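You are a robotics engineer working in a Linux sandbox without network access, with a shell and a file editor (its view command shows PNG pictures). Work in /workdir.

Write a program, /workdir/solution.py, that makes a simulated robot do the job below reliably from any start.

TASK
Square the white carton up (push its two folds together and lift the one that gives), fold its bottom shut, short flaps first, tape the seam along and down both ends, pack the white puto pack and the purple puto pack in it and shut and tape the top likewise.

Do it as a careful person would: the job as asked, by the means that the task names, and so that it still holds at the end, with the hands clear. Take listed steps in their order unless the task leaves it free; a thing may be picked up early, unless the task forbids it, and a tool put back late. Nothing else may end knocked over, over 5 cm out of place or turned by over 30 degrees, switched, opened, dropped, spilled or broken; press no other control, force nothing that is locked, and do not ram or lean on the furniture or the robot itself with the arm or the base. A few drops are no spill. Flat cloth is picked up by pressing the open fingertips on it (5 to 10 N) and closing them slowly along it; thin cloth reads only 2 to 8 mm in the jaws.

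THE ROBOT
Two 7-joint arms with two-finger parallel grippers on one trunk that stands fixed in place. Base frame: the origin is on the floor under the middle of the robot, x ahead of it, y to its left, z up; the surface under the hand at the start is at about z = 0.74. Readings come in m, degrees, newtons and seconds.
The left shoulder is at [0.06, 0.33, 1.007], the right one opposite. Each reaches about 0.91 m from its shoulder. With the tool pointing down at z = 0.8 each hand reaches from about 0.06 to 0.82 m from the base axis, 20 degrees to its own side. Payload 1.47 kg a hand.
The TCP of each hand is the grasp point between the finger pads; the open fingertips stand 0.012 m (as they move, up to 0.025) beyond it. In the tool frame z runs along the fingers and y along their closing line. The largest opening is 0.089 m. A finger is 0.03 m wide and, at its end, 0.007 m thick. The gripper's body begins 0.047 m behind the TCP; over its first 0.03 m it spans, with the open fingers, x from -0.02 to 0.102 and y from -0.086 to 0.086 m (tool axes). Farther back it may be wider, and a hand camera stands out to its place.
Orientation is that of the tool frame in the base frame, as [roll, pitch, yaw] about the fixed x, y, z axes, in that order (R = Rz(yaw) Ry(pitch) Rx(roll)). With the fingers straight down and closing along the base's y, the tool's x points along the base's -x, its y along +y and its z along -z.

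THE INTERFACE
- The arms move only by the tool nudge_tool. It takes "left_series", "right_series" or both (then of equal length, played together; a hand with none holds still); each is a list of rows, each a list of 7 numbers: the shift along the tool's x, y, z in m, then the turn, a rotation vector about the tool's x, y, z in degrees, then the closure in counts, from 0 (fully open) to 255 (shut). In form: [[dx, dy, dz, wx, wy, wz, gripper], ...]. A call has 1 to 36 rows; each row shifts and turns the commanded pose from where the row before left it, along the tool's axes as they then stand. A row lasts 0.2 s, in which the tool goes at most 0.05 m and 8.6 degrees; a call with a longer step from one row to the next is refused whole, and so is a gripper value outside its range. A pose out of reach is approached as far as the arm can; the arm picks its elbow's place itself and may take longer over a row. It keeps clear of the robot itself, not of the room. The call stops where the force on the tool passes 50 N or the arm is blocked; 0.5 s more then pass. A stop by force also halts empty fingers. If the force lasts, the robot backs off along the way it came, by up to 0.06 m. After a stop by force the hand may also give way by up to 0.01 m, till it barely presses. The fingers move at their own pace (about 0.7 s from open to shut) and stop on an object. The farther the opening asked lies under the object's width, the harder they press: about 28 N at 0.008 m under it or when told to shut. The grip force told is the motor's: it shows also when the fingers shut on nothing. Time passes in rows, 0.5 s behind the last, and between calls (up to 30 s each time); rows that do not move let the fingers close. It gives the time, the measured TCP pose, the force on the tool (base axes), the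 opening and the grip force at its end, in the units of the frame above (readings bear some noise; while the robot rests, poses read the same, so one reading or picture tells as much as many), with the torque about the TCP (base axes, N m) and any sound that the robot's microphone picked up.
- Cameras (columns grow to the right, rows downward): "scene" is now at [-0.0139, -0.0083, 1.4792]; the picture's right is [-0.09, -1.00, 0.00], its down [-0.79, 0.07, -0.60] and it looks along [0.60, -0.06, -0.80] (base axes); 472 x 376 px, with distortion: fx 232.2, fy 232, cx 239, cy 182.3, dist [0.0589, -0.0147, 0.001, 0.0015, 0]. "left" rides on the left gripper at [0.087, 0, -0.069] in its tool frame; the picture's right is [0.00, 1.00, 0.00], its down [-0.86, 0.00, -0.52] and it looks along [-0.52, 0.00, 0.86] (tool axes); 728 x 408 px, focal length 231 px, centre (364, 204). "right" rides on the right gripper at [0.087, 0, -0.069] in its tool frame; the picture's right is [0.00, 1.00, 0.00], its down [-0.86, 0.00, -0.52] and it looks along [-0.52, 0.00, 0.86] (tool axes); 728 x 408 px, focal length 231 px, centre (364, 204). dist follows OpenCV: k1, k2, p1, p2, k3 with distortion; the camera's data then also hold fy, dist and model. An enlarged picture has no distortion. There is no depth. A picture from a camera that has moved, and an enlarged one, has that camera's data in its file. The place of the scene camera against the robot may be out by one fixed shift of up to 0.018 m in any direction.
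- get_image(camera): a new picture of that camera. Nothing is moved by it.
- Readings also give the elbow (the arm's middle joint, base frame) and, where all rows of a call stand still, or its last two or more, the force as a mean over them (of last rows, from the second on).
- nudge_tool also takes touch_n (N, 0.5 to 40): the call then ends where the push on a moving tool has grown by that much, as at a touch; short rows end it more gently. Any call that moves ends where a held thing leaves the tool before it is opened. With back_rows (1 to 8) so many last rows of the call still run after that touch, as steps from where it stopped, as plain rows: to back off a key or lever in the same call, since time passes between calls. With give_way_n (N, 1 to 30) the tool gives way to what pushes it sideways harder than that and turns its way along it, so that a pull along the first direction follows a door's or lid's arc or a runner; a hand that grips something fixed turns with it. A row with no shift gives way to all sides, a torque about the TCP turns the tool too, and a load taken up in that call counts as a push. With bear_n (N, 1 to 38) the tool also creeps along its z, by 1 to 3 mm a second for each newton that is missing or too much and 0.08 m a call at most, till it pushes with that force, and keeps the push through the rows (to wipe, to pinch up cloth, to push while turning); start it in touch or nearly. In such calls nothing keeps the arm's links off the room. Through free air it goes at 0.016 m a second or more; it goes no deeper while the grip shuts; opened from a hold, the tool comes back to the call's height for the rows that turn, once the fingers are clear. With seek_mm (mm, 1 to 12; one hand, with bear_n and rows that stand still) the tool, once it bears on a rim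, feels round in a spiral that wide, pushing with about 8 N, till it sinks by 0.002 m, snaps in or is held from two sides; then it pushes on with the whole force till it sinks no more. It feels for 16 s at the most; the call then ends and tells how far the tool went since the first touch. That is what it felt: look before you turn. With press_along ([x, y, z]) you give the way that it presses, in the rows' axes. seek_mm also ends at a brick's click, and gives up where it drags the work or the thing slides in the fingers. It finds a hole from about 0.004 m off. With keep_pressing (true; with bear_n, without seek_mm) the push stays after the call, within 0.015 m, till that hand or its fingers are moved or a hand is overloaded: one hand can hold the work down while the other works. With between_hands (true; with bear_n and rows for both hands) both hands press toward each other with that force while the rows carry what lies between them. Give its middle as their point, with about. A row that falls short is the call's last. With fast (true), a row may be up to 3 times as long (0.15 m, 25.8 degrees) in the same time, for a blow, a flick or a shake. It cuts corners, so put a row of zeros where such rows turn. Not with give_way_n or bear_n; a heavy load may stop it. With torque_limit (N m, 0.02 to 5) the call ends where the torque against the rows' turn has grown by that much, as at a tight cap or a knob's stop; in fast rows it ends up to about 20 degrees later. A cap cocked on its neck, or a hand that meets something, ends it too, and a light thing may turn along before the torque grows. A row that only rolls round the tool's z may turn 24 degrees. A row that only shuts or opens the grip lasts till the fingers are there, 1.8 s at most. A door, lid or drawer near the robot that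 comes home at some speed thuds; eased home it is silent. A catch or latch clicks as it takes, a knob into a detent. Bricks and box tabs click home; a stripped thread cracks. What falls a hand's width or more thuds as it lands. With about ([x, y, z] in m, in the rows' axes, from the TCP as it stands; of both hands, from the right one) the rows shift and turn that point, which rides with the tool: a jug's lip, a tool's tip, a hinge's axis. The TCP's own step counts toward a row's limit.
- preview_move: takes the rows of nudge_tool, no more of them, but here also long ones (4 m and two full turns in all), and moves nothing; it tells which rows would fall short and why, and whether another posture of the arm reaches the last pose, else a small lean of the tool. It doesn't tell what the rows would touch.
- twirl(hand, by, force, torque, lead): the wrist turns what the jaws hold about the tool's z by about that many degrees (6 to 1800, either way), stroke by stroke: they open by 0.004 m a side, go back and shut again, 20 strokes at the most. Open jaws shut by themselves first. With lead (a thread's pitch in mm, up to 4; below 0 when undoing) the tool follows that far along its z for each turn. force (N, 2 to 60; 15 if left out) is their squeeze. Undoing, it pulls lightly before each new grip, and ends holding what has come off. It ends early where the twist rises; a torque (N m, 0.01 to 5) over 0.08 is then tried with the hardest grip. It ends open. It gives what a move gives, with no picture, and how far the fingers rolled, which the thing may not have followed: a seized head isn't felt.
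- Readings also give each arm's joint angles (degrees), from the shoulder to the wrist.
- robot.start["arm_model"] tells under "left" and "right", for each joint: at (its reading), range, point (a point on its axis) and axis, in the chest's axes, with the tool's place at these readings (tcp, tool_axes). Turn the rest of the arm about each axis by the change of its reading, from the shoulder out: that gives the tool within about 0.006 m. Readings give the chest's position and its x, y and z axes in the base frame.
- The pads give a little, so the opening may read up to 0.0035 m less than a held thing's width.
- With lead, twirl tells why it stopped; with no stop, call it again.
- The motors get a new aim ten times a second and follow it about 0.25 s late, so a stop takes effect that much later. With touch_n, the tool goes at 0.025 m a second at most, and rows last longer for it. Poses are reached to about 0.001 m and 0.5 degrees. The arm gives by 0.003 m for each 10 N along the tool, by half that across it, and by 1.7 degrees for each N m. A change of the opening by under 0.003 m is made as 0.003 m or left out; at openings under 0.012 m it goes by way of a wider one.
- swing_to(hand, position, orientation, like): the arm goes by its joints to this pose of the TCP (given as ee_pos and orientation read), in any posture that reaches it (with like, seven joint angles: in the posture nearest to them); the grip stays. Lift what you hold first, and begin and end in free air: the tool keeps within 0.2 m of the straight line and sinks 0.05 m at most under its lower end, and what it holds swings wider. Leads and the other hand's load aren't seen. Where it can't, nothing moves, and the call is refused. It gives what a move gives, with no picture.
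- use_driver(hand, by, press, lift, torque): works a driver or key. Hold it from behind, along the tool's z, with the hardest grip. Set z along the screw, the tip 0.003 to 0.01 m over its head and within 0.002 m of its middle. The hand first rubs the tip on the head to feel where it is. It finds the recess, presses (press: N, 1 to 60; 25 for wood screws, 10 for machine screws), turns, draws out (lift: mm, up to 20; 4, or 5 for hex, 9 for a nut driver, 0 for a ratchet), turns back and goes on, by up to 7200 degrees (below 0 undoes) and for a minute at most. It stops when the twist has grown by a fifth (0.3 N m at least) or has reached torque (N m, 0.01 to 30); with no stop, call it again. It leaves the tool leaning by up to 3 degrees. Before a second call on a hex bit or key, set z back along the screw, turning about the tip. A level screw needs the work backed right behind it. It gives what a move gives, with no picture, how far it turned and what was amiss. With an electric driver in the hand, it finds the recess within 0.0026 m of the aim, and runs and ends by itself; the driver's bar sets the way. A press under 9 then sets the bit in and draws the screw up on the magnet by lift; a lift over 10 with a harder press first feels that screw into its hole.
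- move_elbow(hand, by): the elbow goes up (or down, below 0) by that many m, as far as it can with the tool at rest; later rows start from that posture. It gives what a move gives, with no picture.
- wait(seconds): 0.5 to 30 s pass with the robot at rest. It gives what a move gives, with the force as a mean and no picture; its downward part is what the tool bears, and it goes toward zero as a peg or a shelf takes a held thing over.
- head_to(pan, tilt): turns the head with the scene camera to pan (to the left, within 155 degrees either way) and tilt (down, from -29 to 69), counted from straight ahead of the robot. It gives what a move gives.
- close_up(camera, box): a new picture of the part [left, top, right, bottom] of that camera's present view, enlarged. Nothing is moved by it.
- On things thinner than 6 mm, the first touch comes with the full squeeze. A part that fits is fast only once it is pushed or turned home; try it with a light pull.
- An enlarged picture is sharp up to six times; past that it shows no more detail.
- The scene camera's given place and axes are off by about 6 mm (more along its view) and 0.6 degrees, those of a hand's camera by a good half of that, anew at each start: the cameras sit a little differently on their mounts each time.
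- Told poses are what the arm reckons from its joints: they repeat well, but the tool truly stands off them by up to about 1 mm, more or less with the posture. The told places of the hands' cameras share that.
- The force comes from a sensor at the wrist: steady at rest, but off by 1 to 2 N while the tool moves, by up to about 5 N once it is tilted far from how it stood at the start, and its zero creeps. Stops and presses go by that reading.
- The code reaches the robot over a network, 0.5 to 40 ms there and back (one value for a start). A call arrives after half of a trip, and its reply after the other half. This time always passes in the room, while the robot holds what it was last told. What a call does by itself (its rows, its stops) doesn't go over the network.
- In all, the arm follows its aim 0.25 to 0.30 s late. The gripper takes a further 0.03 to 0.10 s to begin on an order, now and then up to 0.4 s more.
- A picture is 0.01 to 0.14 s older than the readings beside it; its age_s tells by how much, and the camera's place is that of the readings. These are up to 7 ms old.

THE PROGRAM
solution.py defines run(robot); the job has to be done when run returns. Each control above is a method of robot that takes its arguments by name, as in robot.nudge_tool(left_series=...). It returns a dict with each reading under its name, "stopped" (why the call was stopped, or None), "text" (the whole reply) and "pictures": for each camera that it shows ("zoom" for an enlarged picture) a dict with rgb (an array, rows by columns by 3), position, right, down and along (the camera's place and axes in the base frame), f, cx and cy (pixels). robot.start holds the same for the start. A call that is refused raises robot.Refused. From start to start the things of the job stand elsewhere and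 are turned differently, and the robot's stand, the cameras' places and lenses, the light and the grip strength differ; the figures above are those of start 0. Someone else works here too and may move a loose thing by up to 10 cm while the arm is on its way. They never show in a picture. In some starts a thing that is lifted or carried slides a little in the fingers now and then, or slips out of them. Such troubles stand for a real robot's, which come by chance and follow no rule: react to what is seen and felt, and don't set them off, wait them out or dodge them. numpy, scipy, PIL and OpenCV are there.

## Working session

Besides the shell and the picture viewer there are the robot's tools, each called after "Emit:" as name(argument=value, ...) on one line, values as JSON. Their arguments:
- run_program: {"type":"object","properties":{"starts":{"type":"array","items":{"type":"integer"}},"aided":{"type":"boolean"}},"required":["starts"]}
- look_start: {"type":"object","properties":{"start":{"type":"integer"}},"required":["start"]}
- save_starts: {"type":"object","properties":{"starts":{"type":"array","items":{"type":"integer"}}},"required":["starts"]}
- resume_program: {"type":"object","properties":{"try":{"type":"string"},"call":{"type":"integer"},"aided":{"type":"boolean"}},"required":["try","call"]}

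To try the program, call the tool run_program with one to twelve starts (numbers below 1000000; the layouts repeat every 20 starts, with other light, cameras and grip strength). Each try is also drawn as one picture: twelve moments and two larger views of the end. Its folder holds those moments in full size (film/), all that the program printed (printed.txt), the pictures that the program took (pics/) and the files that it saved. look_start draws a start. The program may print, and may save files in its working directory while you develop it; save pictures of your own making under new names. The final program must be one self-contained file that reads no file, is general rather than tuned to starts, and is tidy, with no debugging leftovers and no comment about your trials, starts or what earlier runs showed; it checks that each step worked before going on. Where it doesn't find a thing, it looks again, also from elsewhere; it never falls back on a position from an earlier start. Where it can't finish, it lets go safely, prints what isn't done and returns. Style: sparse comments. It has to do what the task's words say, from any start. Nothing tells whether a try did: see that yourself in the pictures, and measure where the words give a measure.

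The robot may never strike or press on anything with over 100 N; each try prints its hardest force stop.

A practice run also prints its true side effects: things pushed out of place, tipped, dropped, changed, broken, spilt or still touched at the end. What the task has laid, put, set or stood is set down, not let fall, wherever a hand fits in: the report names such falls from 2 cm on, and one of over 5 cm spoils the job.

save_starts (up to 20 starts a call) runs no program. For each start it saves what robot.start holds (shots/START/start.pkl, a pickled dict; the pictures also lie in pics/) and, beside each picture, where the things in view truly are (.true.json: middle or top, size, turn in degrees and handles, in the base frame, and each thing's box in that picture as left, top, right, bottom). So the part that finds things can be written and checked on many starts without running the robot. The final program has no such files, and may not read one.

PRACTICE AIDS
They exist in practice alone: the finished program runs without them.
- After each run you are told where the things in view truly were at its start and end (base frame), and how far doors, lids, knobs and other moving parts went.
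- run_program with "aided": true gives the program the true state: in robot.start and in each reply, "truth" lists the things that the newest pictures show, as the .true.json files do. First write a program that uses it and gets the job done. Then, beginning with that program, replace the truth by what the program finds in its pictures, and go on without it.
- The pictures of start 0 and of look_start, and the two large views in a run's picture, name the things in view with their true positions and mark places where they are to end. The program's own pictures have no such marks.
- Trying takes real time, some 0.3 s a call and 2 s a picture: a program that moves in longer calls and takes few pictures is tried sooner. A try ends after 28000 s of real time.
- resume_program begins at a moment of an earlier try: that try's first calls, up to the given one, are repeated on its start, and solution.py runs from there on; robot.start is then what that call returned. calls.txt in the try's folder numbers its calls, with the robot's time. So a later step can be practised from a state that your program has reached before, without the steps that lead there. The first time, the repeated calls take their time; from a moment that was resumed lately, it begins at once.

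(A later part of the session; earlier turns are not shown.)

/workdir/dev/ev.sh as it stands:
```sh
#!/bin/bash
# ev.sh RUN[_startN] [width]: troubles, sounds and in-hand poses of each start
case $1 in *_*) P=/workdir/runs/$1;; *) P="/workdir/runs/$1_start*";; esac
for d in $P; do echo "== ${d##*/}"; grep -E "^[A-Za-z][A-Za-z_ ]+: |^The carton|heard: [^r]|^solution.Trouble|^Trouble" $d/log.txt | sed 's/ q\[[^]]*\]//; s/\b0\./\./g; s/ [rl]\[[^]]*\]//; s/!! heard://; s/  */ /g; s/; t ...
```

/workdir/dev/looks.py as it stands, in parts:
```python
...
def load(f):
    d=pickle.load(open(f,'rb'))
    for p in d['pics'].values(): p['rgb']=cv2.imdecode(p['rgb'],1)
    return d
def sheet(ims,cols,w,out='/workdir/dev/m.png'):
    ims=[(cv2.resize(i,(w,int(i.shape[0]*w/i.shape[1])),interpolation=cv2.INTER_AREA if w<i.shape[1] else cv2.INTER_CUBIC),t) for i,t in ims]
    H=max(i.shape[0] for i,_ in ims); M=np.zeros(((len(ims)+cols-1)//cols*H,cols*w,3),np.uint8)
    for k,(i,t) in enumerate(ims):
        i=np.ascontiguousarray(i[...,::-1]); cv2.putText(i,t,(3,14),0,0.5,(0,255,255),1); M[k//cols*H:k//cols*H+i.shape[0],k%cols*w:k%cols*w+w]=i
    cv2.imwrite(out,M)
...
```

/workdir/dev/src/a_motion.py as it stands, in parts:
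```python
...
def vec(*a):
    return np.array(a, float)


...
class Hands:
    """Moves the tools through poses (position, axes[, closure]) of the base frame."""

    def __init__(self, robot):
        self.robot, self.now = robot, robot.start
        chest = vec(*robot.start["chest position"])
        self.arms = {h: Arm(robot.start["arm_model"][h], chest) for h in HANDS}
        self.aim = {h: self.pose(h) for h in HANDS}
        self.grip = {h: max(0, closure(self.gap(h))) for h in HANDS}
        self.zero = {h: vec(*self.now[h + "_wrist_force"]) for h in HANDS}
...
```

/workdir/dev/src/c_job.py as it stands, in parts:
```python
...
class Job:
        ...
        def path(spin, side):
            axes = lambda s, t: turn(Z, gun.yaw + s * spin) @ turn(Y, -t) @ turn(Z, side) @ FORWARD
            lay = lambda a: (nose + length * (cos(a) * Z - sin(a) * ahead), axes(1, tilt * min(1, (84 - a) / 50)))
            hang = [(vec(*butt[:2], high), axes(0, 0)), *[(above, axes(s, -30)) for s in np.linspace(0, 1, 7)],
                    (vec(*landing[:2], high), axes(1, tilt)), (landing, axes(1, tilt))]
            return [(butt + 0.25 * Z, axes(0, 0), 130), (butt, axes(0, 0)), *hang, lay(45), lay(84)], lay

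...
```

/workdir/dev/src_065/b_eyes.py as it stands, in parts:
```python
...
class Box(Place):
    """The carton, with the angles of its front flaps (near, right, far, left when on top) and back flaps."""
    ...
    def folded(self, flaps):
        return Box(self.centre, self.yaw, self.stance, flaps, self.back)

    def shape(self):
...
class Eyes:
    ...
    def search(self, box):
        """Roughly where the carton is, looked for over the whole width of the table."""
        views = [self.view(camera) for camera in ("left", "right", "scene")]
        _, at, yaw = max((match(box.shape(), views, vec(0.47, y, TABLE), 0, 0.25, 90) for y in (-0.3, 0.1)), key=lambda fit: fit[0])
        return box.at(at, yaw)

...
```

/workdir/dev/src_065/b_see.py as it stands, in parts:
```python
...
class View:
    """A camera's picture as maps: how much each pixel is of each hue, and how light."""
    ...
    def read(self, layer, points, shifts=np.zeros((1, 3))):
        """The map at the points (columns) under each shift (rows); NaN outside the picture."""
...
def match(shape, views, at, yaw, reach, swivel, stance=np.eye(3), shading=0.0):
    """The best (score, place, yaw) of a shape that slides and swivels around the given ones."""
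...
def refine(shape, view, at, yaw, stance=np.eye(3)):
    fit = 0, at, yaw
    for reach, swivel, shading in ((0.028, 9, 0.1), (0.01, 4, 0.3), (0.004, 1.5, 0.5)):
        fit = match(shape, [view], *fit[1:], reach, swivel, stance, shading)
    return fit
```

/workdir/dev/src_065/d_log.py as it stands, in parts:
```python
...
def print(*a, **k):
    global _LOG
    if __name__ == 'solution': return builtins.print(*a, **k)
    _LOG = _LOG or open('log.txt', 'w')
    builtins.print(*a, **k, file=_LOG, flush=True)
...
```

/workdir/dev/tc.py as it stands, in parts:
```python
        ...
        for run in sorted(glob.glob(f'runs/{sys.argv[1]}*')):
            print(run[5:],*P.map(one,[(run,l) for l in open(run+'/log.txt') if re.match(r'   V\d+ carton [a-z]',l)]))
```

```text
truly, at the end (base frame, m): white carton middle [0.578, -0.161, 0.791], turned -90.0 degrees; red tape gun middle [0.618, -0.566, 0.769], turned -6.0 degrees; white carton left top flap middle [0.501, -0.087, 0.838], turned to 90.0 degrees (shut 90.0, open 0.0); white carton left wall middle [0.501, -0.049, 0.791], turned to 89.9 degrees (shut 90.0, open 0.0); white carton back top flap middle [0.463, -0.161, 0.841], turned to 90.1 degrees (shut 90.0, open 0.0); white carton front top flap middle [0.54, -0.161, 0.841], turned to 90.3 degrees (shut 90.0, open 0.0); white carton back wall middle [0.425, -0.161, 0.791], turned to 90.1 degrees (shut 90.0, open 0.0); white carton right wall middle [0.501, -0.272, 0.791], turned to 89.9 degrees (shut 90.0, open 0.0); white carton right top flap middle [0.502, -0.234, 0.838], turned to 90.0 degrees (shut 90.0, open 0.0)
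truly, parts that move: white carton back bottom flap turns from 90 (shut) to 0 (open) degrees: 0 at the start, 0 to 90.3 on the way, 90 at the end; white carton front bottom flap turns from 90 (shut) to 0 (open) degrees: 0 at the start, 0 to 90.3 on the way, 90 at the end; white carton left bottom flap turns from 90 (shut) to 0 (open) degrees: 0 at the start, 0 to 117.2 on the way, 89.7 at the end; white carton back wall turns from 90 (shut) to 0 (open) degrees: 178 at the start, 45.2 to 178 on the way, 90.1 at the end; white carton left wall turns from 90 (shut) to 0 (open) degrees: 2 at the start, 2 to 134.8 on the way, 89.9 at the end; white carton back top flap turns from 90 (shut) to 0 (open) degrees: 0 at the start, -2.6 to 90.3 on the way, 90.1 at the end; white carton front top flap turns from 90 (shut) to 0 (open) degrees: 0 at the start, -1.6 to 90.3 on the way, 90.3 at the end; white carton left top flap turns from 90 (shut) to 0 (open) degrees: 0 at the start, 0 to 115 on the way, 90 at the end

start 51: the program ran to its end; ended at 966 s after 546 calls; force stops 0; side effects: none; picture: runs/066_start51/film.png
truly, at the start (base frame, m): white carton middle [0.395, -0.126, 0.741], turned -111.0 degrees; white puto pack middle [0.432, 0.076, 0.762], turned 158.0 degrees; white carton inside top [0.353, -0.11, 0.818], turned -111.0 degrees; purple puto pack middle [0.459, 0.221, 0.762], turned 163.0 degrees; white carton back top flap middle [0.423, -0.298, 0.75], turned to 0.0 degrees (shut 90.0, open 0.0); white carton back wall middle [0.341, -0.266, 0.75], turned to 178.0 degrees (shut 90.0, open 0.0); white carton front top flap middle [0.477, -0.158, 0.741], turned to 0.0 degrees (shut 90.0, open 0.0); white carton left top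 flap middle [0.486, -0.124, 0.748], turned to 0.0 degrees (shut 90.0, open 0.0); white carton left wall middle [0.407, -0.094, 0.748], turned to 2.0 degrees (shut 90.0, open 0.0); white carton back bottom flap middle [0.259, -0.234, 0.75], turned to 0.0 degrees (shut 90.0, open 0.0); white carton front bottom flap middle [0.313, -0.095, 0.741], turned to 0.0 degrees (shut 90.0, open 0.0); white carton left bottom flap middle [0.329, -0.063, 0.748], turned to 0.0 degrees (shut 90.0, open 0.0); carton leaflet middle [0.712, -0.129, 0.873], turned -74.0 degrees; steamer cloth middle [0.722, 0.315, 0.767], its own corners [[0.644, 0.368, 0.743], [0.611, 0.264, 0.742], [0.756, 0.244, 0.74], [0.75, 0.453, 0.787]], 25% lying open; red tape gun middle [0.492, -0.549, 0.769], turned 20.0 degrees
truly, at the end (base frame, m): white carton middle [0.49, -0.159, 0.791], turned -90.0 degrees; red tape gun middle [0.494, -0.554, 0.769], turned 19.0 degrees; white carton left top flap middle [0.413, -0.086, 0.838], turned to 89.9 degrees (shut 90.0, open 0.0); white carton left wall middle [0.413, -0.048, 0.791], turned to 89.9 degrees (shut 90.0, open 0.0); white carton back top flap middle [0.375, -0.16, 0.841], turned to 90.1 degrees (shut 90.0, open 0.0); white carton front top flap middle [0.452, -0.16, 0.841], turned to 90.2 degrees (shut 90.0, open 0.0); white carton right top flap middle [0.414, -0.233, 0.838], turned to 89.9 degrees (shut 90.0, open 0.0); white carton right wall middle [0.414, -0.271, 0.791], turned to 89.9 degrees (shut 90.0, open 0.0); white carton back wall middle [0.337, -0.16, 0.791], turned to 90.1 degrees (shut 90.0, open 0.0)
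truly, parts that move: white carton back top flap turns from 90 (shut) to 0 (open) degrees: 0 at the start, -2.2 to 90.3 on the way, 90.1 at the end; white carton back wall turns from 90 (shut) to 0 (open) degrees: 178 at the start, 45.2 to 178 on the way, 90.1 at the end; white carton front top flap turns from 90 (shut) to 0 (open) degrees: 0 at the start, -1.9 to 90.3 on the way, 90.2 at the end; white carton left top flap turns from 90 (shut) to 0 (open) degrees: 0 at the start, 0 to 116 on the way, 89.9 at the end; white carton left wall turns from 90 (shut) to 0 (open) degrees: 2 at the start, 2 to 134.8 on the way, 89.9 at the end; white carton back bottom flap turns from 90 (shut) to 0 (open) degrees: 0 at the start, 0 to 90.3 on the way, 90 at the end; white carton front bottom flap turns from 90 (shut) to 0 (open) degrees: 0 at the start, 0 to 90.3 on the way, 90 at the end; white carton left bottom flap turns from 90 (shut) to 0 (open) degrees: 0 at the start, 0 to 115.8 on the way, 89.7 at the end

start 52: the program ran to its end; ended at 849 s after 482 calls; force stops 0; side effects: none; picture: runs/066_start52/film.png
truly, at the start (base frame, m): white carton middle [0.404, -0.139, 0.741], turned -100.0 degrees; white puto pack middle [0.425, 0.05, 0.762], turned -3.0 degrees; white carton inside top [0.36, -0.131, 0.818], turned -100.0 degrees; purple puto pack middle [0.471, 0.225, 0.762], turned 129.0 degrees; white carton back top flap middle [0.464, -0.302, 0.75], turned to 0.0 degrees (shut 90.0, open 0.0); white carton back wall middle [0.377, -0.286, 0.75], turned to 178.0 degrees (shut 90.0, open 0.0); white carton front top flap middle [0.49, -0.154, 0.741], turned to 0.0 degrees (shut 90.0, open 0.0); white carton back bottom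 flap middle [0.291, -0.271, 0.75], turned to 0.0 degrees (shut 90.0, open 0.0); white carton left top flap middle [0.493, -0.119, 0.748], turned to 0.0 degrees (shut 90.0, open 0.0); white carton left wall middle [0.41, -0.104, 0.748], turned to 2.0 degrees (shut 90.0, open 0.0); white carton front bottom flap middle [0.317, -0.123, 0.741], turned to 0.0 degrees (shut 90.0, open 0.0); white carton left bottom flap middle [0.327, -0.089, 0.748], turned to 0.0 degrees (shut 90.0, open 0.0); carton leaflet middle [0.71, -0.187, 0.873], turned -92.0 degrees; red tape gun middle [0.504, -0.55, 0.769], turned 29.0 degrees; steamer cloth middle [0.772, 0.315, 0.767], its own corners [[0.694, 0.368, 0.743], [0.661, 0.264, 0.742], [0.806, 0.244, 0.74], [0.8, 0.453, 0.787]], 25% lying open
truly, at the end (base frame, m): white carton middle [0.49, -0.16, 0.791], turned -90.0 degrees; red tape gun middle [0.504, -0.55, 0.769], turned 28.0 degrees; white carton left top flap middle [0.414, -0.087, 0.838], turned to 89.9 degrees (shut 90.0, open 0.0); white carton left wall middle [0.413, -0.049, 0.791], turned to 89.8 degrees (shut 90.0, open 0.0); white carton back top flap middle [0.375, -0.161, 0.841], turned to 90.1 degrees (shut 90.0, open 0.0); white carton front top flap middle [0.452, -0.16, 0.841], turned to 90.2 degrees (shut 90.0, open 0.0); white carton right top flap middle [0.414, -0.234, 0.838], turned to 89.9 degrees (shut 90.0, open 0.0); white carton right wall middle [0.414, -0.272, 0.791], turned to 89.8 degrees (shut 90.0, open 0.0); white carton back wall middle [0.337, -0.161, 0.791], turned to 90.2 degrees (shut 90.0, open 0.0)
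truly, parts that move: white carton back top flap turns from 90 (shut) to 0 (open) degrees: 0 at the start, -2.5 to 90.3 on the way, 90.1 at the end; white carton back wall turns from 90 (shut) to 0 (open) degrees: 178 at the start, 45 to 178 on the way, 90.2 at the end; white carton front top flap turns from 90 (shut) to 0 (open) degrees: 0 at the start, -1.7 to 90.3 on the way, 90.2 at the end; white carton back bottom flap turns from 90 (shut) to 0 (open) degrees: 0 at the start, -0.1 to 90.3 on the way, 90 at the end; white carton left top flap turns from 90 (shut) to 0 (open) degrees: 0 at the start, 0 to 114.8 on the way, 89.9 at the end; white carton left wall turns from 90 (shut) to 0 (open) degrees: 2 at the start, 2 to 135 on the way, 89.8 at the end; white carton front bottom flap turns from 90 (shut) to 0 (open) degrees: 0 at the start, 0 to 90.3 on the way, 90 at the end; white carton left bottom flap turns from 90 (shut) to 0 (open) degrees: 0 at the start, 0 to 110.6 on the way, 89.7 at the end

start 53: the program ran to its end; ended at 822 s after 478 calls; force stops 0; side effects: none; picture: runs/066_start53/film.png
truly, at the start (base frame, m): white carton middle [0.435, -0.069, 0.741], turned -116.0 degrees; white puto pack middle [0.494, 0.134, 0.762], turned -14.0 degrees; white carton inside top [0.395, -0.049, 0.818], turned -116.0 degrees; purple puto pack middle [0.536, 0.291, 0.762], turned -27.0 degrees; white carton back top flap middle [0.447, -0.242, 0.75], turned to 0.0 degrees (shut 90.0, open 0.0); white carton front top flap middle [0.514, -0.108, 0.741], turned to 0.0 degrees (shut 90.0, open 0.0); white carton back wall middle [0.368, -0.203, 0.75], turned to 178.0 degrees (shut 90.0, open 0.0); white carton left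 top flap middle [0.526, -0.075, 0.748], turned to 0.0 degrees (shut 90.0, open 0.0); red tape gun middle [0.498, -0.4, 0.769], turned 14.0 degrees; white carton left wall middle [0.451, -0.037, 0.748], turned to 2.0 degrees (shut 90.0, open 0.0); white carton back bottom flap middle [0.289, -0.164, 0.75], turned to 0.0 degrees (shut 90.0, open 0.0); white carton front bottom flap middle [0.356, -0.03, 0.741], turned to 0.0 degrees (shut 90.0, open 0.0); white carton left bottom flap middle [0.375, 0.0, 0.748], turned to 0.0 degrees (shut 90.0, open 0.0); carton leaflet middle [0.823, -0.116, 0.873], turned -105.0 degrees
truly, at the end (base frame, m): white carton middle [0.488, -0.159, 0.791], turned -90.0 degrees; white carton right top flap middle [0.411, -0.233, 0.838], turned to 89.9 degrees (shut 90.0, open 0.0); red tape gun middle [0.499, -0.407, 0.769], turned 12.0 degrees; white carton right wall middle [0.411, -0.271, 0.791], turned to 89.8 degrees (shut 90.0, open 0.0); white carton left top flap middle [0.412, -0.086, 0.838], turned to 89.9 degrees (shut 90.0, open 0.0); white carton left wall middle [0.412, -0.048, 0.791], turned to 89.8 degrees (shut 90.0, open 0.0); white carton front top flap middle [0.45, -0.159, 0.841], turned to 90.3 degrees (shut 90.0, open 0.0); white carton back top flap middle [0.373, -0.159, 0.841], turned to 90.1 degrees (shut 90.0, open 0.0); white carton back wall middle [0.335, -0.159, 0.791], turned to 90.2 degrees (shut 90.0, open 0.0)
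truly, parts that move: white carton back top flap turns from 90 (shut) to 0 (open) degrees: 0 at the start, -3 to 90.3 on the way, 90.1 at the end; white carton front top flap turns from 90 (shut) to 0 (open) degrees: 0 at the start, -1.5 to 90.3 on the way, 90.3 at the end; white carton back wall turns from 90 (shut) to 0 (open) degrees: 178 at the start, 45.1 to 178 on the way, 90.2 at the end; white carton left top flap turns from 90 (shut) to 0 (open) degrees: 0 at the start, 0 to 114.2 on the way, 89.9 at the end; white carton left wall turns from 90 (shut) to 0 (open) degrees: 2 at the start, 2 to 134.9 on the way, 89.8 at the end; white carton back bottom flap turns from 90 (shut) to 0 (open) degrees: 0 at the start, 0 to 90.3 on the way, 90 at the end; white carton front bottom flap turns from 90 (shut) to 0 (open) degrees: 0 at the start, 0 to 90.3 on the way, 90 at the end; white carton left bottom flap turns from 90 (shut) to 0 (open) degrees: 0 at the start, 0 to 114 on the way, 89.7 at the end

start 54: the program ran to its end; ended at 868 s after 492 calls; force stops 0; side effects: none; picture: runs/066_start54/film.png
truly, at the start (base frame, m): white puto pack middle [0.502, -0.014, 0.762], turned -31.0 degrees; white carton inside top [0.319, -0.3, 0.818], turned -16.0 degrees; purple puto pack middle [0.39, 0.118, 0.762], turned -1.0 degrees; white carton back bottom flap middle [0.451, -0.383, 0.75], turned to 0.0 degrees (shut 90.0, open 0.0); red tape gun middle [0.383, -0.612, 0.769], turned 16.0 degrees; white carton front bottom flap middle [0.307, -0.342, 0.741], turned to 0.0 degrees (shut 90.0, open 0.0); white carton back wall middle [0.476, -0.299, 0.75], turned to 178.0 degrees (shut 90.0, open 0.0); white carton left bottom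 flap middle [0.274, -0.329, 0.748], turned to 0.0 degrees (shut 90.0, open 0.0); white carton front top flap middle [0.356, -0.173, 0.741], turned to 0.0 degrees (shut 90.0, open 0.0); white carton back top flap middle [0.5, -0.215, 0.75], turned to 0.0 degrees (shut 90.0, open 0.0); white carton left top flap middle [0.322, -0.166, 0.748], turned to 0.0 degrees (shut 90.0, open 0.0); carton leaflet middle [0.761, -0.111, 0.873], turned -102.0 degrees; white carton left wall middle [0.298, -0.247, 0.748], turned to 2.0 degrees (shut 90.0, open 0.0)
truly, at the end (base frame, m): white carton middle [0.489, -0.161, 0.791], turned -90.0 degrees; red tape gun middle [0.382, -0.609, 0.769], turned 13.0 degrees; white carton left top flap middle [0.413, -0.087, 0.838], turned to 89.9 degrees (shut 90.0, open 0.0); white carton left wall middle [0.413, -0.049, 0.791], turned to 89.9 degrees (shut 90.0, open 0.0); white carton back top flap middle [0.374, -0.161, 0.841], turned to 90.1 degrees (shut 90.0, open 0.0); white carton front top flap middle [0.451, -0.161, 0.841], turned to 90.2 degrees (shut 90.0, open 0.0); white carton back wall middle [0.336, -0.16, 0.791], turned to 90.1 degrees (shut 90.0, open 0.0); white carton right top flap middle [0.413, -0.234, 0.838], turned to 89.9 degrees (shut 90.0, open 0.0); white carton right wall middle [0.412, -0.272, 0.791], turned to 89.9 degrees (shut 90.0, open 0.0)
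truly, parts that move: white carton back bottom flap turns from 90 (shut) to 0 (open) degrees: 0 at the start, 0 to 90.3 on the way, 90 at the end; white carton front bottom flap turns from 90 (shut) to 0 (open) degrees: 0 at the start, 0 to 90.3 on the way, 90 at the end; white carton back wall turns from 90 (shut) to 0 (open) degrees: 178 at the start, 45.1 to 178 on the way, 90.1 at the end; white carton left bottom flap turns from 90 (shut) to 0 (open) degrees: 0 at the start, 0 to 116.4 on the way, 89.7 at the end; white carton front top flap turns from 90 (shut) to 0 (open) degrees: 0 at the start, -1.7 to 90.3 on the way, 90.2 at the end; white carton back top flap turns from 90 (shut) to 0 (open) degrees: 0 at the start, -2.3 to 90.3 on the way, 90.1 at the end; white carton left top flap turns from 90 (shut) to 0 (open) degrees: 0 at the start, 0 to 115.3 on the way, 89.9 at the end; white carton left wall turns from 90 (shut) to 0 (open) degrees: 2 at the start, 2 to 134.9 on the way, 89.9 at the end

start 55: the program ran to its end; ended at 890 s after 519 calls; force stops 0; side effects: none; picture: runs/066_start55/film.png
truly, at the start (base frame, m): white carton middle [0.595, -0.077, 0.741], turned -99.0 degrees; white puto pack middle [0.562, 0.101, 0.762], turned 3.0 degrees; white carton inside top [0.551, -0.07, 0.818], turned -99.0 degrees; purple puto pack middle [0.616, 0.253, 0.762], turned 173.0 degrees; white carton back wall middle [0.571, -0.225, 0.75], turned to 178.0 degrees (shut 90.0, open 0.0); white carton back bottom flap middle [0.485, -0.211, 0.75], turned to 0.0 degrees (shut 90.0, open 0.0); white carton back top flap middle [0.658, -0.238, 0.75], turned to 0.0 degrees (shut 90.0, open 0.0); white carton front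 bottom flap middle [0.508, -0.063, 0.741], turned to 0.0 degrees (shut 90.0, open 0.0); white carton left wall middle [0.6, -0.042, 0.748], turned to 2.0 degrees (shut 90.0, open 0.0); white carton front top flap middle [0.682, -0.09, 0.741], turned to 0.0 degrees (shut 90.0, open 0.0); white carton left bottom flap middle [0.517, -0.029, 0.748], turned to 0.0 degrees (shut 90.0, open 0.0); white carton left top flap middle [0.684, -0.055, 0.748], turned to 0.0 degrees (shut 90.0, open 0.0); red tape gun middle [0.598, -0.514, 0.769], turned 25.0 degrees; carton leaflet middle [0.877, -0.007, 0.873], turned -85.0 degrees
truly, at the end (base frame, m): white carton middle [0.577, -0.161, 0.791], turned -90.0 degrees; red tape gun middle [0.598, -0.516, 0.769], turned 24.0 degrees; white carton left top flap middle [0.501, -0.088, 0.838], turned to 90.0 degrees (shut 90.0, open 0.0); white carton left wall middle [0.501, -0.05, 0.791], turned to 89.9 degrees (shut 90.0, open 0.0); white carton back top flap middle [0.462, -0.161, 0.841], turned to 90.1 degrees (shut 90.0, open 0.0); white carton front top flap middle [0.539, -0.161, 0.841], turned to 90.3 degrees (shut 90.0, open 0.0); white carton right top flap middle [0.501, -0.235, 0.838], turned to 90.0 degrees (shut 90.0, open 0.0); white carton right wall middle [0.5, -0.273, 0.791], turned to 89.9 degrees (shut 90.0, open 0.0); white carton back wall middle [0.424, -0.161, 0.791], turned to 90.1 degrees (shut 90.0, open 0.0)
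truly, parts that move: white carton back wall turns from 90 (shut) to 0 (open) degrees: 178 at the start, 45.1 to 178 on the way, 90.1 at the end; white carton back bottom flap turns from 90 (shut) to 0 (open) degrees: 0 at the start, -1.2 to 90.3 on the way, 90 at the end; white carton back top flap turns from 90 (shut) to 0 (open) degrees: 0 at the start, -2.8 to 90.3 on the way, 90.1 at the end; white carton front bottom flap turns from 90 (shut) to 0 (open) degrees: 0 at the start, 0 to 90.3 on the way, 90 at the end; white carton left wall turns from 90 (shut) to 0 (open) degrees: 2 at the start, 2 to 134.9 on the way, 89.9 at the end; white carton front top flap turns from 90 (shut) to 0 (open) degrees: 0 at the start, -1.7 to 90.3 on the way, 90.3 at the end; white carton left bottom flap turns from 90 (shut) to 0 (open) degrees: 0 at the start, 0 to 116.1 on the way, 89.7 at the end; white carton left top flap turns from 90 (shut) to 0 (open) degrees: 0 at the start, 0 to 116.1 on the way, 90 at the end

start 56: the program ran to its end; ended at 827 s after 482 calls; force stops 0; side effects: none; picture: runs/066_start56/film.png
truly, at the start (base frame, m): white carton middle [0.516, -0.065, 0.741], turned -90.0 degrees; white puto pack middle [0.546, 0.12, 0.762], turned -2.0 degrees; white carton inside top [0.471, -0.065, 0.818], turned -90.0 degrees; purple puto pack middle [0.489, 0.246, 0.762], turned -7.0 degrees; white carton back wall middle [0.516, -0.215, 0.75], turned to 178.0 degrees (shut 90.0, open 0.0); white carton back top flap middle [0.604, -0.215, 0.75], turned to 0.0 degrees (shut 90.0, open 0.0); white carton back bottom flap middle [0.428, -0.215, 0.75], turned to 0.0 degrees (shut 90.0, open 0.0); red tape gun middle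 [0.54, -0.466, 0.769], turned 10.0 degrees; white carton front top flap middle [0.604, -0.065, 0.741], turned to 0.0 degrees (shut 90.0, open 0.0); white carton left wall middle [0.516, -0.03, 0.748], turned to 2.0 degrees (shut 90.0, open 0.0); white carton left top flap middle [0.601, -0.03, 0.748], turned to 0.0 degrees (shut 90.0, open 0.0); white carton front bottom flap middle [0.428, -0.065, 0.741], turned to 0.0 degrees (shut 90.0, open 0.0); white carton left bottom flap middle [0.431, -0.03, 0.748], turned to 0.0 degrees (shut 90.0, open 0.0); carton leaflet middle [0.885, -0.14, 0.873], turned -90.0 degrees; steamer cloth middle [0.872, 0.365, 0.767], its own corners [[0.794, 0.418, 0.743], [0.761, 0.314, 0.742], [0.906, 0.294, 0.74], [0.9, 0.503, 0.787]], 25% lying open
truly, at the end (base frame, m): white carton middle [0.581, -0.163, 0.791], turned -90.0 degrees; red tape gun middle [0.541, -0.464, 0.769], turned 9.0 degrees; white carton left top flap middle [0.504, -0.089, 0.838], turned to 89.9 degrees (shut 90.0, open 0.0); white carton right top flap middle [0.504, -0.237, 0.838], turned to 89.9 degrees (shut 90.0, open 0.0); white carton left wall middle [0.504, -0.051, 0.791], turned to 89.8 degrees (shut 90.0, open 0.0); white carton right wall middle [0.504, -0.275, 0.791], turned to 89.8 degrees (shut 90.0, open 0.0); white carton back top flap middle [0.466, -0.163, 0.841], turned to 90.1 degrees (shut 90.0, open 0.0); white carton front top flap middle [0.543, -0.163, 0.841], turned to 90.3 degrees (shut 90.0, open 0.0); white carton back wall middle [0.428, -0.163, 0.791], turned to 90.2 degrees (shut 90.0, open 0.0)
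truly, parts that move: white carton back wall turns from 90 (shut) to 0 (open) degrees: 178 at the start, 45.3 to 178 on the way, 90.2 at the end; white carton back top flap turns from 90 (shut) to 0 (open) degrees: 0 at the start, -3.3 to 90.3 on the way, 90.1 at the end; white carton back bottom flap turns from 90 (shut) to 0 (open) degrees: 0 at the start, 0 to 90.3 on the way, 90 at the end; white carton front top flap turns from 90 (shut) to 0 (open) degrees: 0 at the start, -1.6 to 90.3 on the way, 90.3 at the end; white carton left wall turns from 90 (shut) to 0 (open) degrees: 2 at the start, 2 to 134.7 on the way, 89.8 at the end; white carton left top flap turns from 90 (shut) to 0 (open) degrees: 0 at the start, 0 to 114 on the way, 89.9 at the end; white carton front bottom flap turns from 90 (shut) to 0 (open) degrees: 0 at the start, 0 to 90.3 on the way, 90 at the end; white carton left bottom flap turns from 90 (shut) to 0 (open) degrees: 0 at the start, 0 to 111.7 on the way, 89.7 at the end

start 57: the program ran to its end; ended at 883 s after 517 calls; force stops 0; side effects: none; picture: runs/066_start57/film.png
truly, at the start (base frame, m): white carton middle [0.531, -0.178, 0.741], turned -102.0 degrees; white puto pack middle [0.492, 0.011, 0.762], turned -5.0 degrees; white carton inside top [0.487, -0.169, 0.818], turned -102.0 degrees; purple puto pack middle [0.455, 0.165, 0.762], turned -60.0 degrees; white carton back bottom flap middle [0.414, -0.307, 0.75], turned to 0.0 degrees (shut 90.0, open 0.0); white carton front bottom flap middle [0.445, -0.16, 0.741], turned to 0.0 degrees (shut 90.0, open 0.0); white carton back wall middle [0.501, -0.325, 0.75], turned to 178.0 degrees (shut 90.0, open 0.0); white carton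 left bottom flap middle [0.455, -0.126, 0.748], turned to 0.0 degrees (shut 90.0, open 0.0); white carton left wall middle [0.538, -0.143, 0.748], turned to 2.0 degrees (shut 90.0, open 0.0); white carton back top flap middle [0.587, -0.342, 0.75], turned to 0.0 degrees (shut 90.0, open 0.0); white carton front top flap middle [0.617, -0.196, 0.741], turned to 0.0 degrees (shut 90.0, open 0.0); white carton left top flap middle [0.621, -0.16, 0.748], turned to 0.0 degrees (shut 90.0, open 0.0); red tape gun middle [0.487, -0.536, 0.769], turned 18.0 degrees
truly, at the end (base frame, m): white carton middle [0.574, -0.159, 0.791], turned -90.0 degrees; red tape gun middle [0.488, -0.535, 0.769], turned 17.0 degrees; white carton left top flap middle [0.497, -0.086, 0.838], turned to 90.0 degrees (shut 90.0, open 0.0); white carton left wall middle [0.497, -0.048, 0.791], turned to 89.9 degrees (shut 90.0, open 0.0); white carton back top flap middle [0.459, -0.16, 0.841], turned to 90.1 degrees (shut 90.0, open 0.0); white carton front top flap middle [0.536, -0.16, 0.841], turned to 90.3 degrees (shut 90.0, open 0.0); white carton right top flap middle [0.498, -0.233, 0.838], turned to 90.0 degrees (shut 90.0, open 0.0); white carton right wall middle [0.498, -0.271, 0.791], turned to 89.9 degrees (shut 90.0, open 0.0); white carton back wall middle [0.421, -0.16, 0.791], turned to 90.1 degrees (shut 90.0, open 0.0)
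truly, parts that move: white carton back bottom flap turns from 90 (shut) to 0 (open) degrees: 0 at the start, 0 to 90.3 on the way, 90 at the end; white carton front bottom flap turns from 90 (shut) to 0 (open) degrees: 0 at the start, 0 to 90.3 on the way, 90 at the end; white carton back wall turns from 90 (shut) to 0 (open) degrees: 178 at the start, 45 to 178 on the way, 90.1 at the end; white carton left bottom flap turns from 90 (shut) to 0 (open) degrees: 0 at the start, 0 to 116.7 on the way, 89.7 at the end; white carton left wall turns from 90 (shut) to 0 (open) degrees: 2 at the start, 2 to 135 on the way, 89.9 at the end; white carton back top flap turns from 90 (shut) to 0 (open) degrees: 0 at the start, -3.4 to 90.3 on the way, 90.1 at the end; white carton front top flap turns from 90 (shut) to 0 (open) degrees: 0 at the start, -1.6 to 90.3 on the way, 90.3 at the end; white carton left top flap turns from 90 (shut) to 0 (open) degrees: 0 at the start, 0 to 113.6 on the way, 90 at the end

start 58: the program ran to its end; ended at 854 s after 509 calls; force stops 0; side effects: none; picture: runs/066_start58/film.png
truly, at the start (base frame, m): white carton middle [0.465, -0.075, 0.741], turned -91.0 degrees; white puto pack middle [0.496, 0.113, 0.762], turned -165.0 degrees; white carton inside top [0.42, -0.074, 0.818], turned -91.0 degrees; purple puto pack middle [0.505, 0.26, 0.762], turned -28.0 degrees; white carton left bottom flap middle [0.38, -0.039, 0.748], turned to 0.0 degrees (shut 90.0, open 0.0); white carton front bottom flap middle [0.377, -0.074, 0.741], turned to 0.0 degrees (shut 90.0, open 0.0); white carton left wall middle [0.465, -0.039, 0.748], turned to 2.0 degrees (shut 90.0, open 0.0); white carton back bottom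 flap middle [0.375, -0.224, 0.75], turned to 0.0 degrees (shut 90.0, open 0.0); white carton back wall middle [0.463, -0.224, 0.75], turned to 178.0 degrees (shut 90.0, open 0.0); white carton left top flap middle [0.549, -0.04, 0.748], turned to 0.0 degrees (shut 90.0, open 0.0); white carton front top flap middle [0.552, -0.075, 0.741], turned to 0.0 degrees (shut 90.0, open 0.0); white carton back top flap middle [0.551, -0.225, 0.75], turned to 0.0 degrees (shut 90.0, open 0.0); carton leaflet middle [0.749, -0.047, 0.873], turned -99.0 degrees
truly, at the end (base frame, m): white carton middle [0.521, -0.16, 0.791], turned -90.0 degrees; red tape gun middle [0.549, -0.501, 0.769], turned 7.0 degrees; white carton left top flap middle [0.444, -0.087, 0.838], turned to 90.0 degrees (shut 90.0, open 0.0); white carton left wall middle [0.444, -0.049, 0.791], turned to 89.9 degrees (shut 90.0, open 0.0); white carton right top flap middle [0.445, -0.234, 0.838], turned to 90.0 degrees (shut 90.0, open 0.0); white carton back top flap middle [0.406, -0.161, 0.841], turned to 90.1 degrees (shut 90.0, open 0.0); white carton front top flap middle [0.483, -0.16, 0.841], turned to 90.3 degrees (shut 90.0, open 0.0); white carton right wall middle [0.445, -0.272, 0.791], turned to 89.9 degrees (shut 90.0, open 0.0); white carton back wall middle [0.368, -0.161, 0.791], turned to 90.1 degrees (shut 90.0, open 0.0); carton leaflet middle [0.749, -0.047, 0.873], turned -99.0 degrees
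truly, parts that move: white carton left bottom flap turns from 90 (shut) to 0 (open) degrees: 0 at the start, 0 to 108.3 on the way, 89.7 at the end; white carton front bottom flap turns from 90 (shut) to 0 (open) degrees: 0 at the start, 0 to 90.3 on the way, 90 at the end; white carton left wall turns from 90 (shut) to 0 (open) degrees: 2 at the start, 2 to 134.9 on the way, 89.9 at the end; white carton back bottom flap turns from 90 (shut) to 0 (open) degrees: 0 at the start, 0 to 90.3 on the way, 90 at the end; white carton back wall turns from 90 (shut) to 0 (open) degrees: 178 at the start, 45.1 to 178 on the way, 90.1 at the end; white carton left top flap turns from 90 (shut) to 0 (open) degrees: 0 at the start, 0 to 115.6 on the way, 90 at the end; white carton front top flap turns from 90 (shut) to 0 (open) degrees: 0 at the start, -1.5 to 90.3 on the way, 90.3 at the end; white carton back top flap turns from 90 (shut) to 0 (open) degrees: 0 at the start, -2.7 to 90.3 on the way, 90.1 at the end
```

```bash
cd /workdir && cp -r dev/src dev/src_066; dev/ev.sh 066 120; cat runs/066_start63/printed.txt | head
```

```text
== 066_start45
410 tape_second_end:1249 F[.8 5.8 .4] snap ;786 tape_second_end:1249 F[.6 6.5 -.1] snap ;The carton is squared, packed, shut and taped.;
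== 066_start47
400 tape_second_end:1249 F[.8 5.8 -.2] snap ;775 tape_second_end:1249 F[.9 5.7 -.4] snap ;The carton is squared, packed, shut and taped.;
== 066_start49
408 tape_second_end:1249 F[.4 6 .4] snap ;781 roll:1192 F[.4 5.4 2.1] snap, rip ;782 tape_second_end:1249 F[.7 5.5 .1] snap ;The carton is squared, packed, shut and taped.;
== 066_start51
405 tape_second_end:1249 F[.3 6 -.7] snap ;tape the top: (left hand): the held thing left the tool;736 look:726 F[.1 .4 .2] r[.409 -.42 1.08 ] F[-.1 .4 0 ] q[-69 -24 36 116 26 93 52] thud ;912 tape_second_end:1249 F[.4 5.1 -.5] snap ;The carton is squared, packed, shut and taped.;
== 066_start52
411 tape_second_end:1249 F[1.1 5.9 .9] snap ;734 roll:1192 F[-.1 -5 -.5] snap, rip ;793 tape_second_end:1249 F[1.2 5.6 1.1] snap ;The carton is squared, packed, shut and taped.;
== 066_start53
391 tape_second_end:1249 F[1.5 6.2 .4] snap ;708 roll:1192 F[.1 -5.8 .2] snap, rip ;709 roll:1192 F[-.1 -5.7 -.1] snap, rip ;767 tape_second_end:1249 F[1 6.7 .6] snap ;The carton is squared, packed, shut and taped.;
== 066_start54
436 tape_second_end:1249 F[0 6.4 .4] snap ;811 roll:1192 F[.7 5.5 2.2] snap, rip ;812 tape_second_end:1249 F[.1 4.6 .1] snap ;The carton is squared, packed, shut and taped.;
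== 066_start55
402 tape_second_end:1249 F[.7 5.1 -1.7] snap ;tape the top: the tape gun has slid in the fingers;830 roll:1192 F[0 6.2 2 ] snap, rip ;831 tape_second_end:1249 F[.4 5.5 -.8] snap ;The carton is squared, packed, shut and taped.;
== 066_start56
400 tape_second_end:1249 F[-.2 5.8 -.4] snap ;773 tape_second_end:1249 F[1 5.4 .5] snap ;The carton is squared, packed, shut and taped.;
== 066_start57
397 tape_second_end:1249 F[-.6 5.3 -.4] snap ;tape the top: the tape gun has slid in the fingers;827 tape_second_end:1249 F[.3 5.5 -1.2] snap ;The carton is squared, packed, shut and taped.;
== 066_start58
set the purple pack aside: the purple pack isn't seen clearly;424 tape_second_end:1249 F[-.1 6 -.1] snap ;798 tape_second_end:1249 F[.9 6 -.3] snap ;The carton is squared, packed, shut and taped.;
== 066_start63
square the carton: the carton fell flat again;544 tape_second_end:1249 F[1.1 6.5 .5] snap ;922 tape_second_end:1249 F[.5 6.4 -1.2] snap ;The carton is squared, packed, shut and taped.;
```

View /workdir/runs/066_start63/film.png

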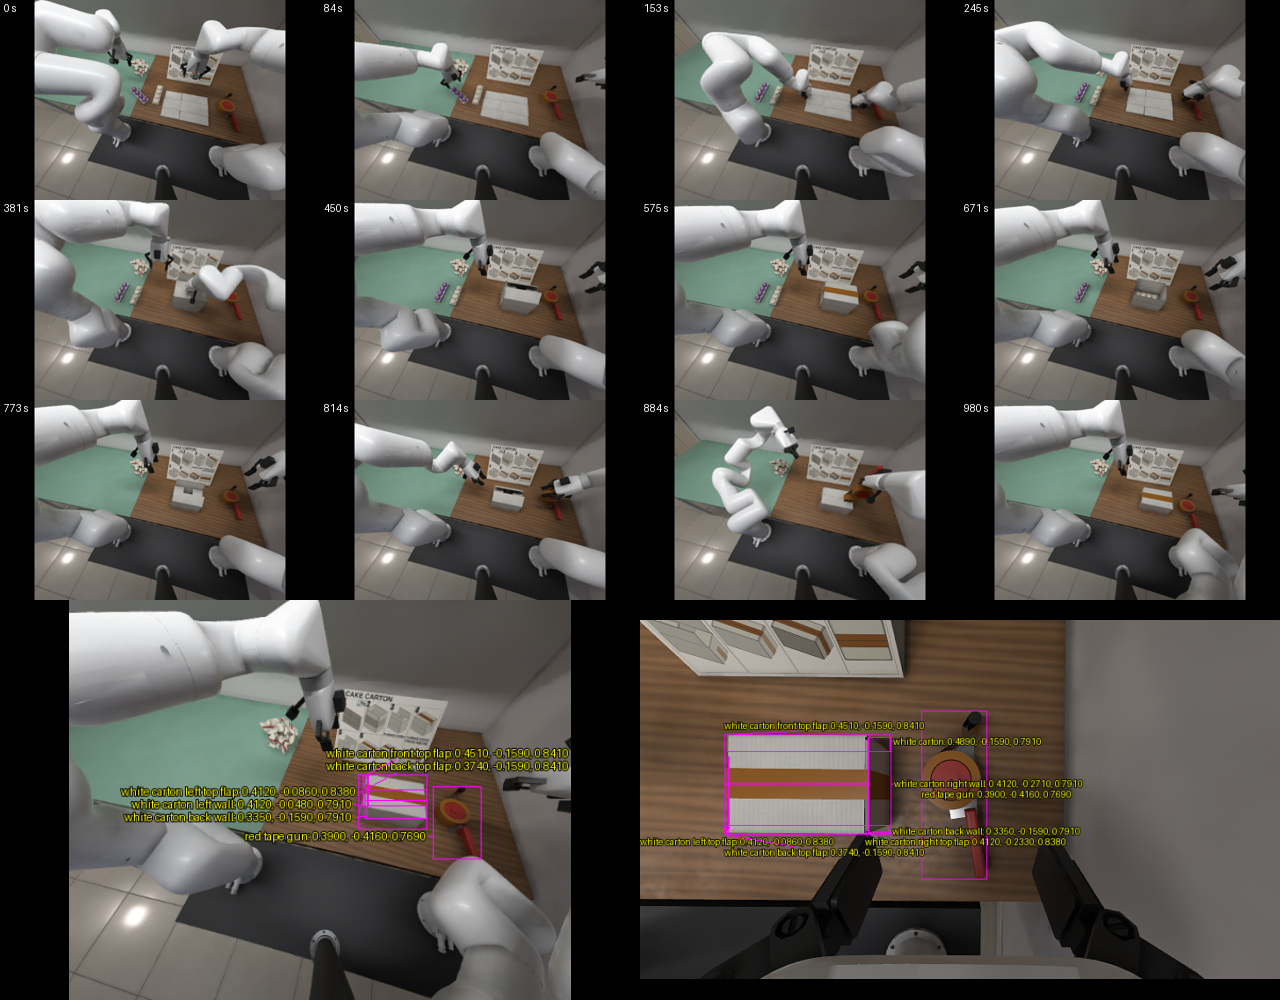

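```bash
cd /workdir && cat dev/vw.py; cat > dev/tape.py <<'EOF'
"""tape.py RUN...: rectified top and end faces at each positive/negative tape check; tail lengths in mm."""
import sys,glob,re,pickle,cv2,numpy as np
sys.path.insert(0,'/workdir'); import solution as M
def pic(d,n):
    v=pickle.load(open(f'{d}/view{n:03d}.pkl','rb')); p=dict(v['pics'][v['camera']]); p['rgb']=cv2.imdecode(p['rgb'],1); return p
def warp(p,o,u,v,w,h):
    a,b=np.meshgrid(np.arange(w),np.arange(h)); P=o+a[...,None]*u*.001+b[...,None]*v*.001-np.array(p['position'])
    z=P@p['along']; return cv2.remap(np.ascontiguousarray(p['rgb']),np.float32(p['cx']+p['f']*(P@p['right'])/z),np.float32(p['cy']+p['f']*(P@p['down'])/z),cv2.INTER_CUBIC)
rows=[]
for d in [x for r in sys.argv[1:] for x in sorted(glob.glob(f'/workdir/runs/{r}*'))]:
    L=open(d+'/log.txt').read().splitlines(); row=[]; o=d.split('/')[-1]
    for i,l in enumerate(L):
        m=re.match(r'\s+V(\d+) taped True',l)
        if not m or 'carton' not in L[i-1]: continue
        n=int(m[1]); k=re.search(r'carton (\w+) \[\s*(\S+)\s+(\S+)\s*\] (\S+)',L[i-1]); box=M.Box(M.vec(float(k[2]),float(k[3])),float(k[4]),k[1])
        tiles=[]
        for cam,out in ((n-2,box.left),(n-1,-box.left)):
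            p=pic(d,cam); at=M.refine(box.folded(M.SHUT).shape() if k[1]=='upright' else M.Box(box.centre,box.yaw,k[1],M.SHUT,0).shape(),M.View(p),box.centre,box.yaw)[1]
            f=box.face+at-box.centre
            top=warp(p,f-.05*box.far,box.far,out,100,113); end=warp(p,f+.113*out-.05*box.far,box.far,-M.Z,100,110)
            im=np.vstack([top,end]); lg=np.log(np.float32(im[:,38:62])+6).mean(1); amber=(lg[:,1]-lg[:,2])>.35
            t=amber[113:]; o+=f" {k[1][:3]} seam {amber[:113].mean():.2f} tail {np.argmin(np.r_[t[5:],False])+5}"
            im=np.uint8(np.clip(np.float32(im)*170/np.percentile(im,90),0,255)); im[[113,163],:12]=(255,0,255); tiles.append(im)
        row+=tiles
    print(o); row=(row+[np.zeros((223,100,3),np.uint8)]*4)[:2]+row[-2:] if row else [np.zeros((223,100,3),np.uint8)]*4
    im=np.hstack(row); cv2.putText(im,d.split('start')[-1],(2,14),0,.5,(0,0,255),1); rows.append(np.pad(im,((0,4),(0,10),(0,0))))
rows+=[np.zeros_like(rows[0])]*(-len(rows)%3)
cv2.imwrite('/workdir/dev/m.png',np.vstack([np.hstack(rows[i:i+3]) for i in range(0,len(rows),3)])[...,::-1])
EOF
python3 dev/tape.py 066
```

```text
import sys,glob; sys.path.insert(0,'/workdir/dev')
from looks import load,sheet
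# vw.py RUN_startN cols width n n n ...: the program's views as a sheet in dev/m.png
d=sorted(glob.glob(f'/workdir/runs/*{sys.argv[1]}'))[-1]; ims=[]
for a in sys.argv[4:]:
    L=load(f'{d}/view{int(a):03d}.pkl'); ims.append((L['pics'][L['camera']]['rgb'],f"{a} {L['by']} {L['camera']}"))
sheet(ims,int(sys.argv[2]),int(sys.argv[3]))
066_start45 inv seam 1.00 tail 62 inv seam 1.00 tail 61 upr seam 1.00 tail 5 upr seam 0.98 tail 5
066_start47 inv seam 1.00 tail 62 inv seam 1.00 tail 5 upr seam 0.99 tail 104 upr seam 1.00 tail 106
066_start49 inv seam 1.00 tail 63 inv seam 1.00 tail 59 upr seam 1.00 tail 108 upr seam 1.00 tail 5
066_start51 inv seam 1.00 tail 58 inv seam 1.00 tail 62 upr seam 1.00 tail 8 upr seam 0.99 tail 104
066_start52 inv seam 1.00 tail 62 inv seam 1.00 tail 5 upr seam 1.00 tail 109 upr seam 0.99 tail 105
066_start53 inv seam 1.00 tail 60 inv seam 0.98 tail 60 upr seam 1.00 tail 108 upr seam 1.00 tail 5
066_start54 inv seam 1.00 tail 64 inv seam 1.00 tail 63 upr seam 1.00 tail 5 upr seam 0.99 tail 104
066_start55 inv seam 1.00 tail 62 inv seam 0.98 tail 60 upr seam 1.00 tail 109 upr seam 1.00 tail 107
066_start56 inv seam 1.00 tail 61 inv seam 0.98 tail 59 upr seam 1.00 tail 105 upr seam 0.99 tail 106
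066_start57 inv seam 1.00 tail 61 inv seam 1.00 tail 62 upr seam 1.00 tail 107 upr seam 1.00 tail 107
066_start58 inv seam 0.97 tail 59 inv seam 1.00 tail 62 upr seam 1.00 tail 110 upr seam 0.98 tail 104
066_start63 inv seam 1.00 tail 61 inv seam 0.99 tail 59 upr seam 1.00 tail 5 upr seam 1.00 tail 106
```

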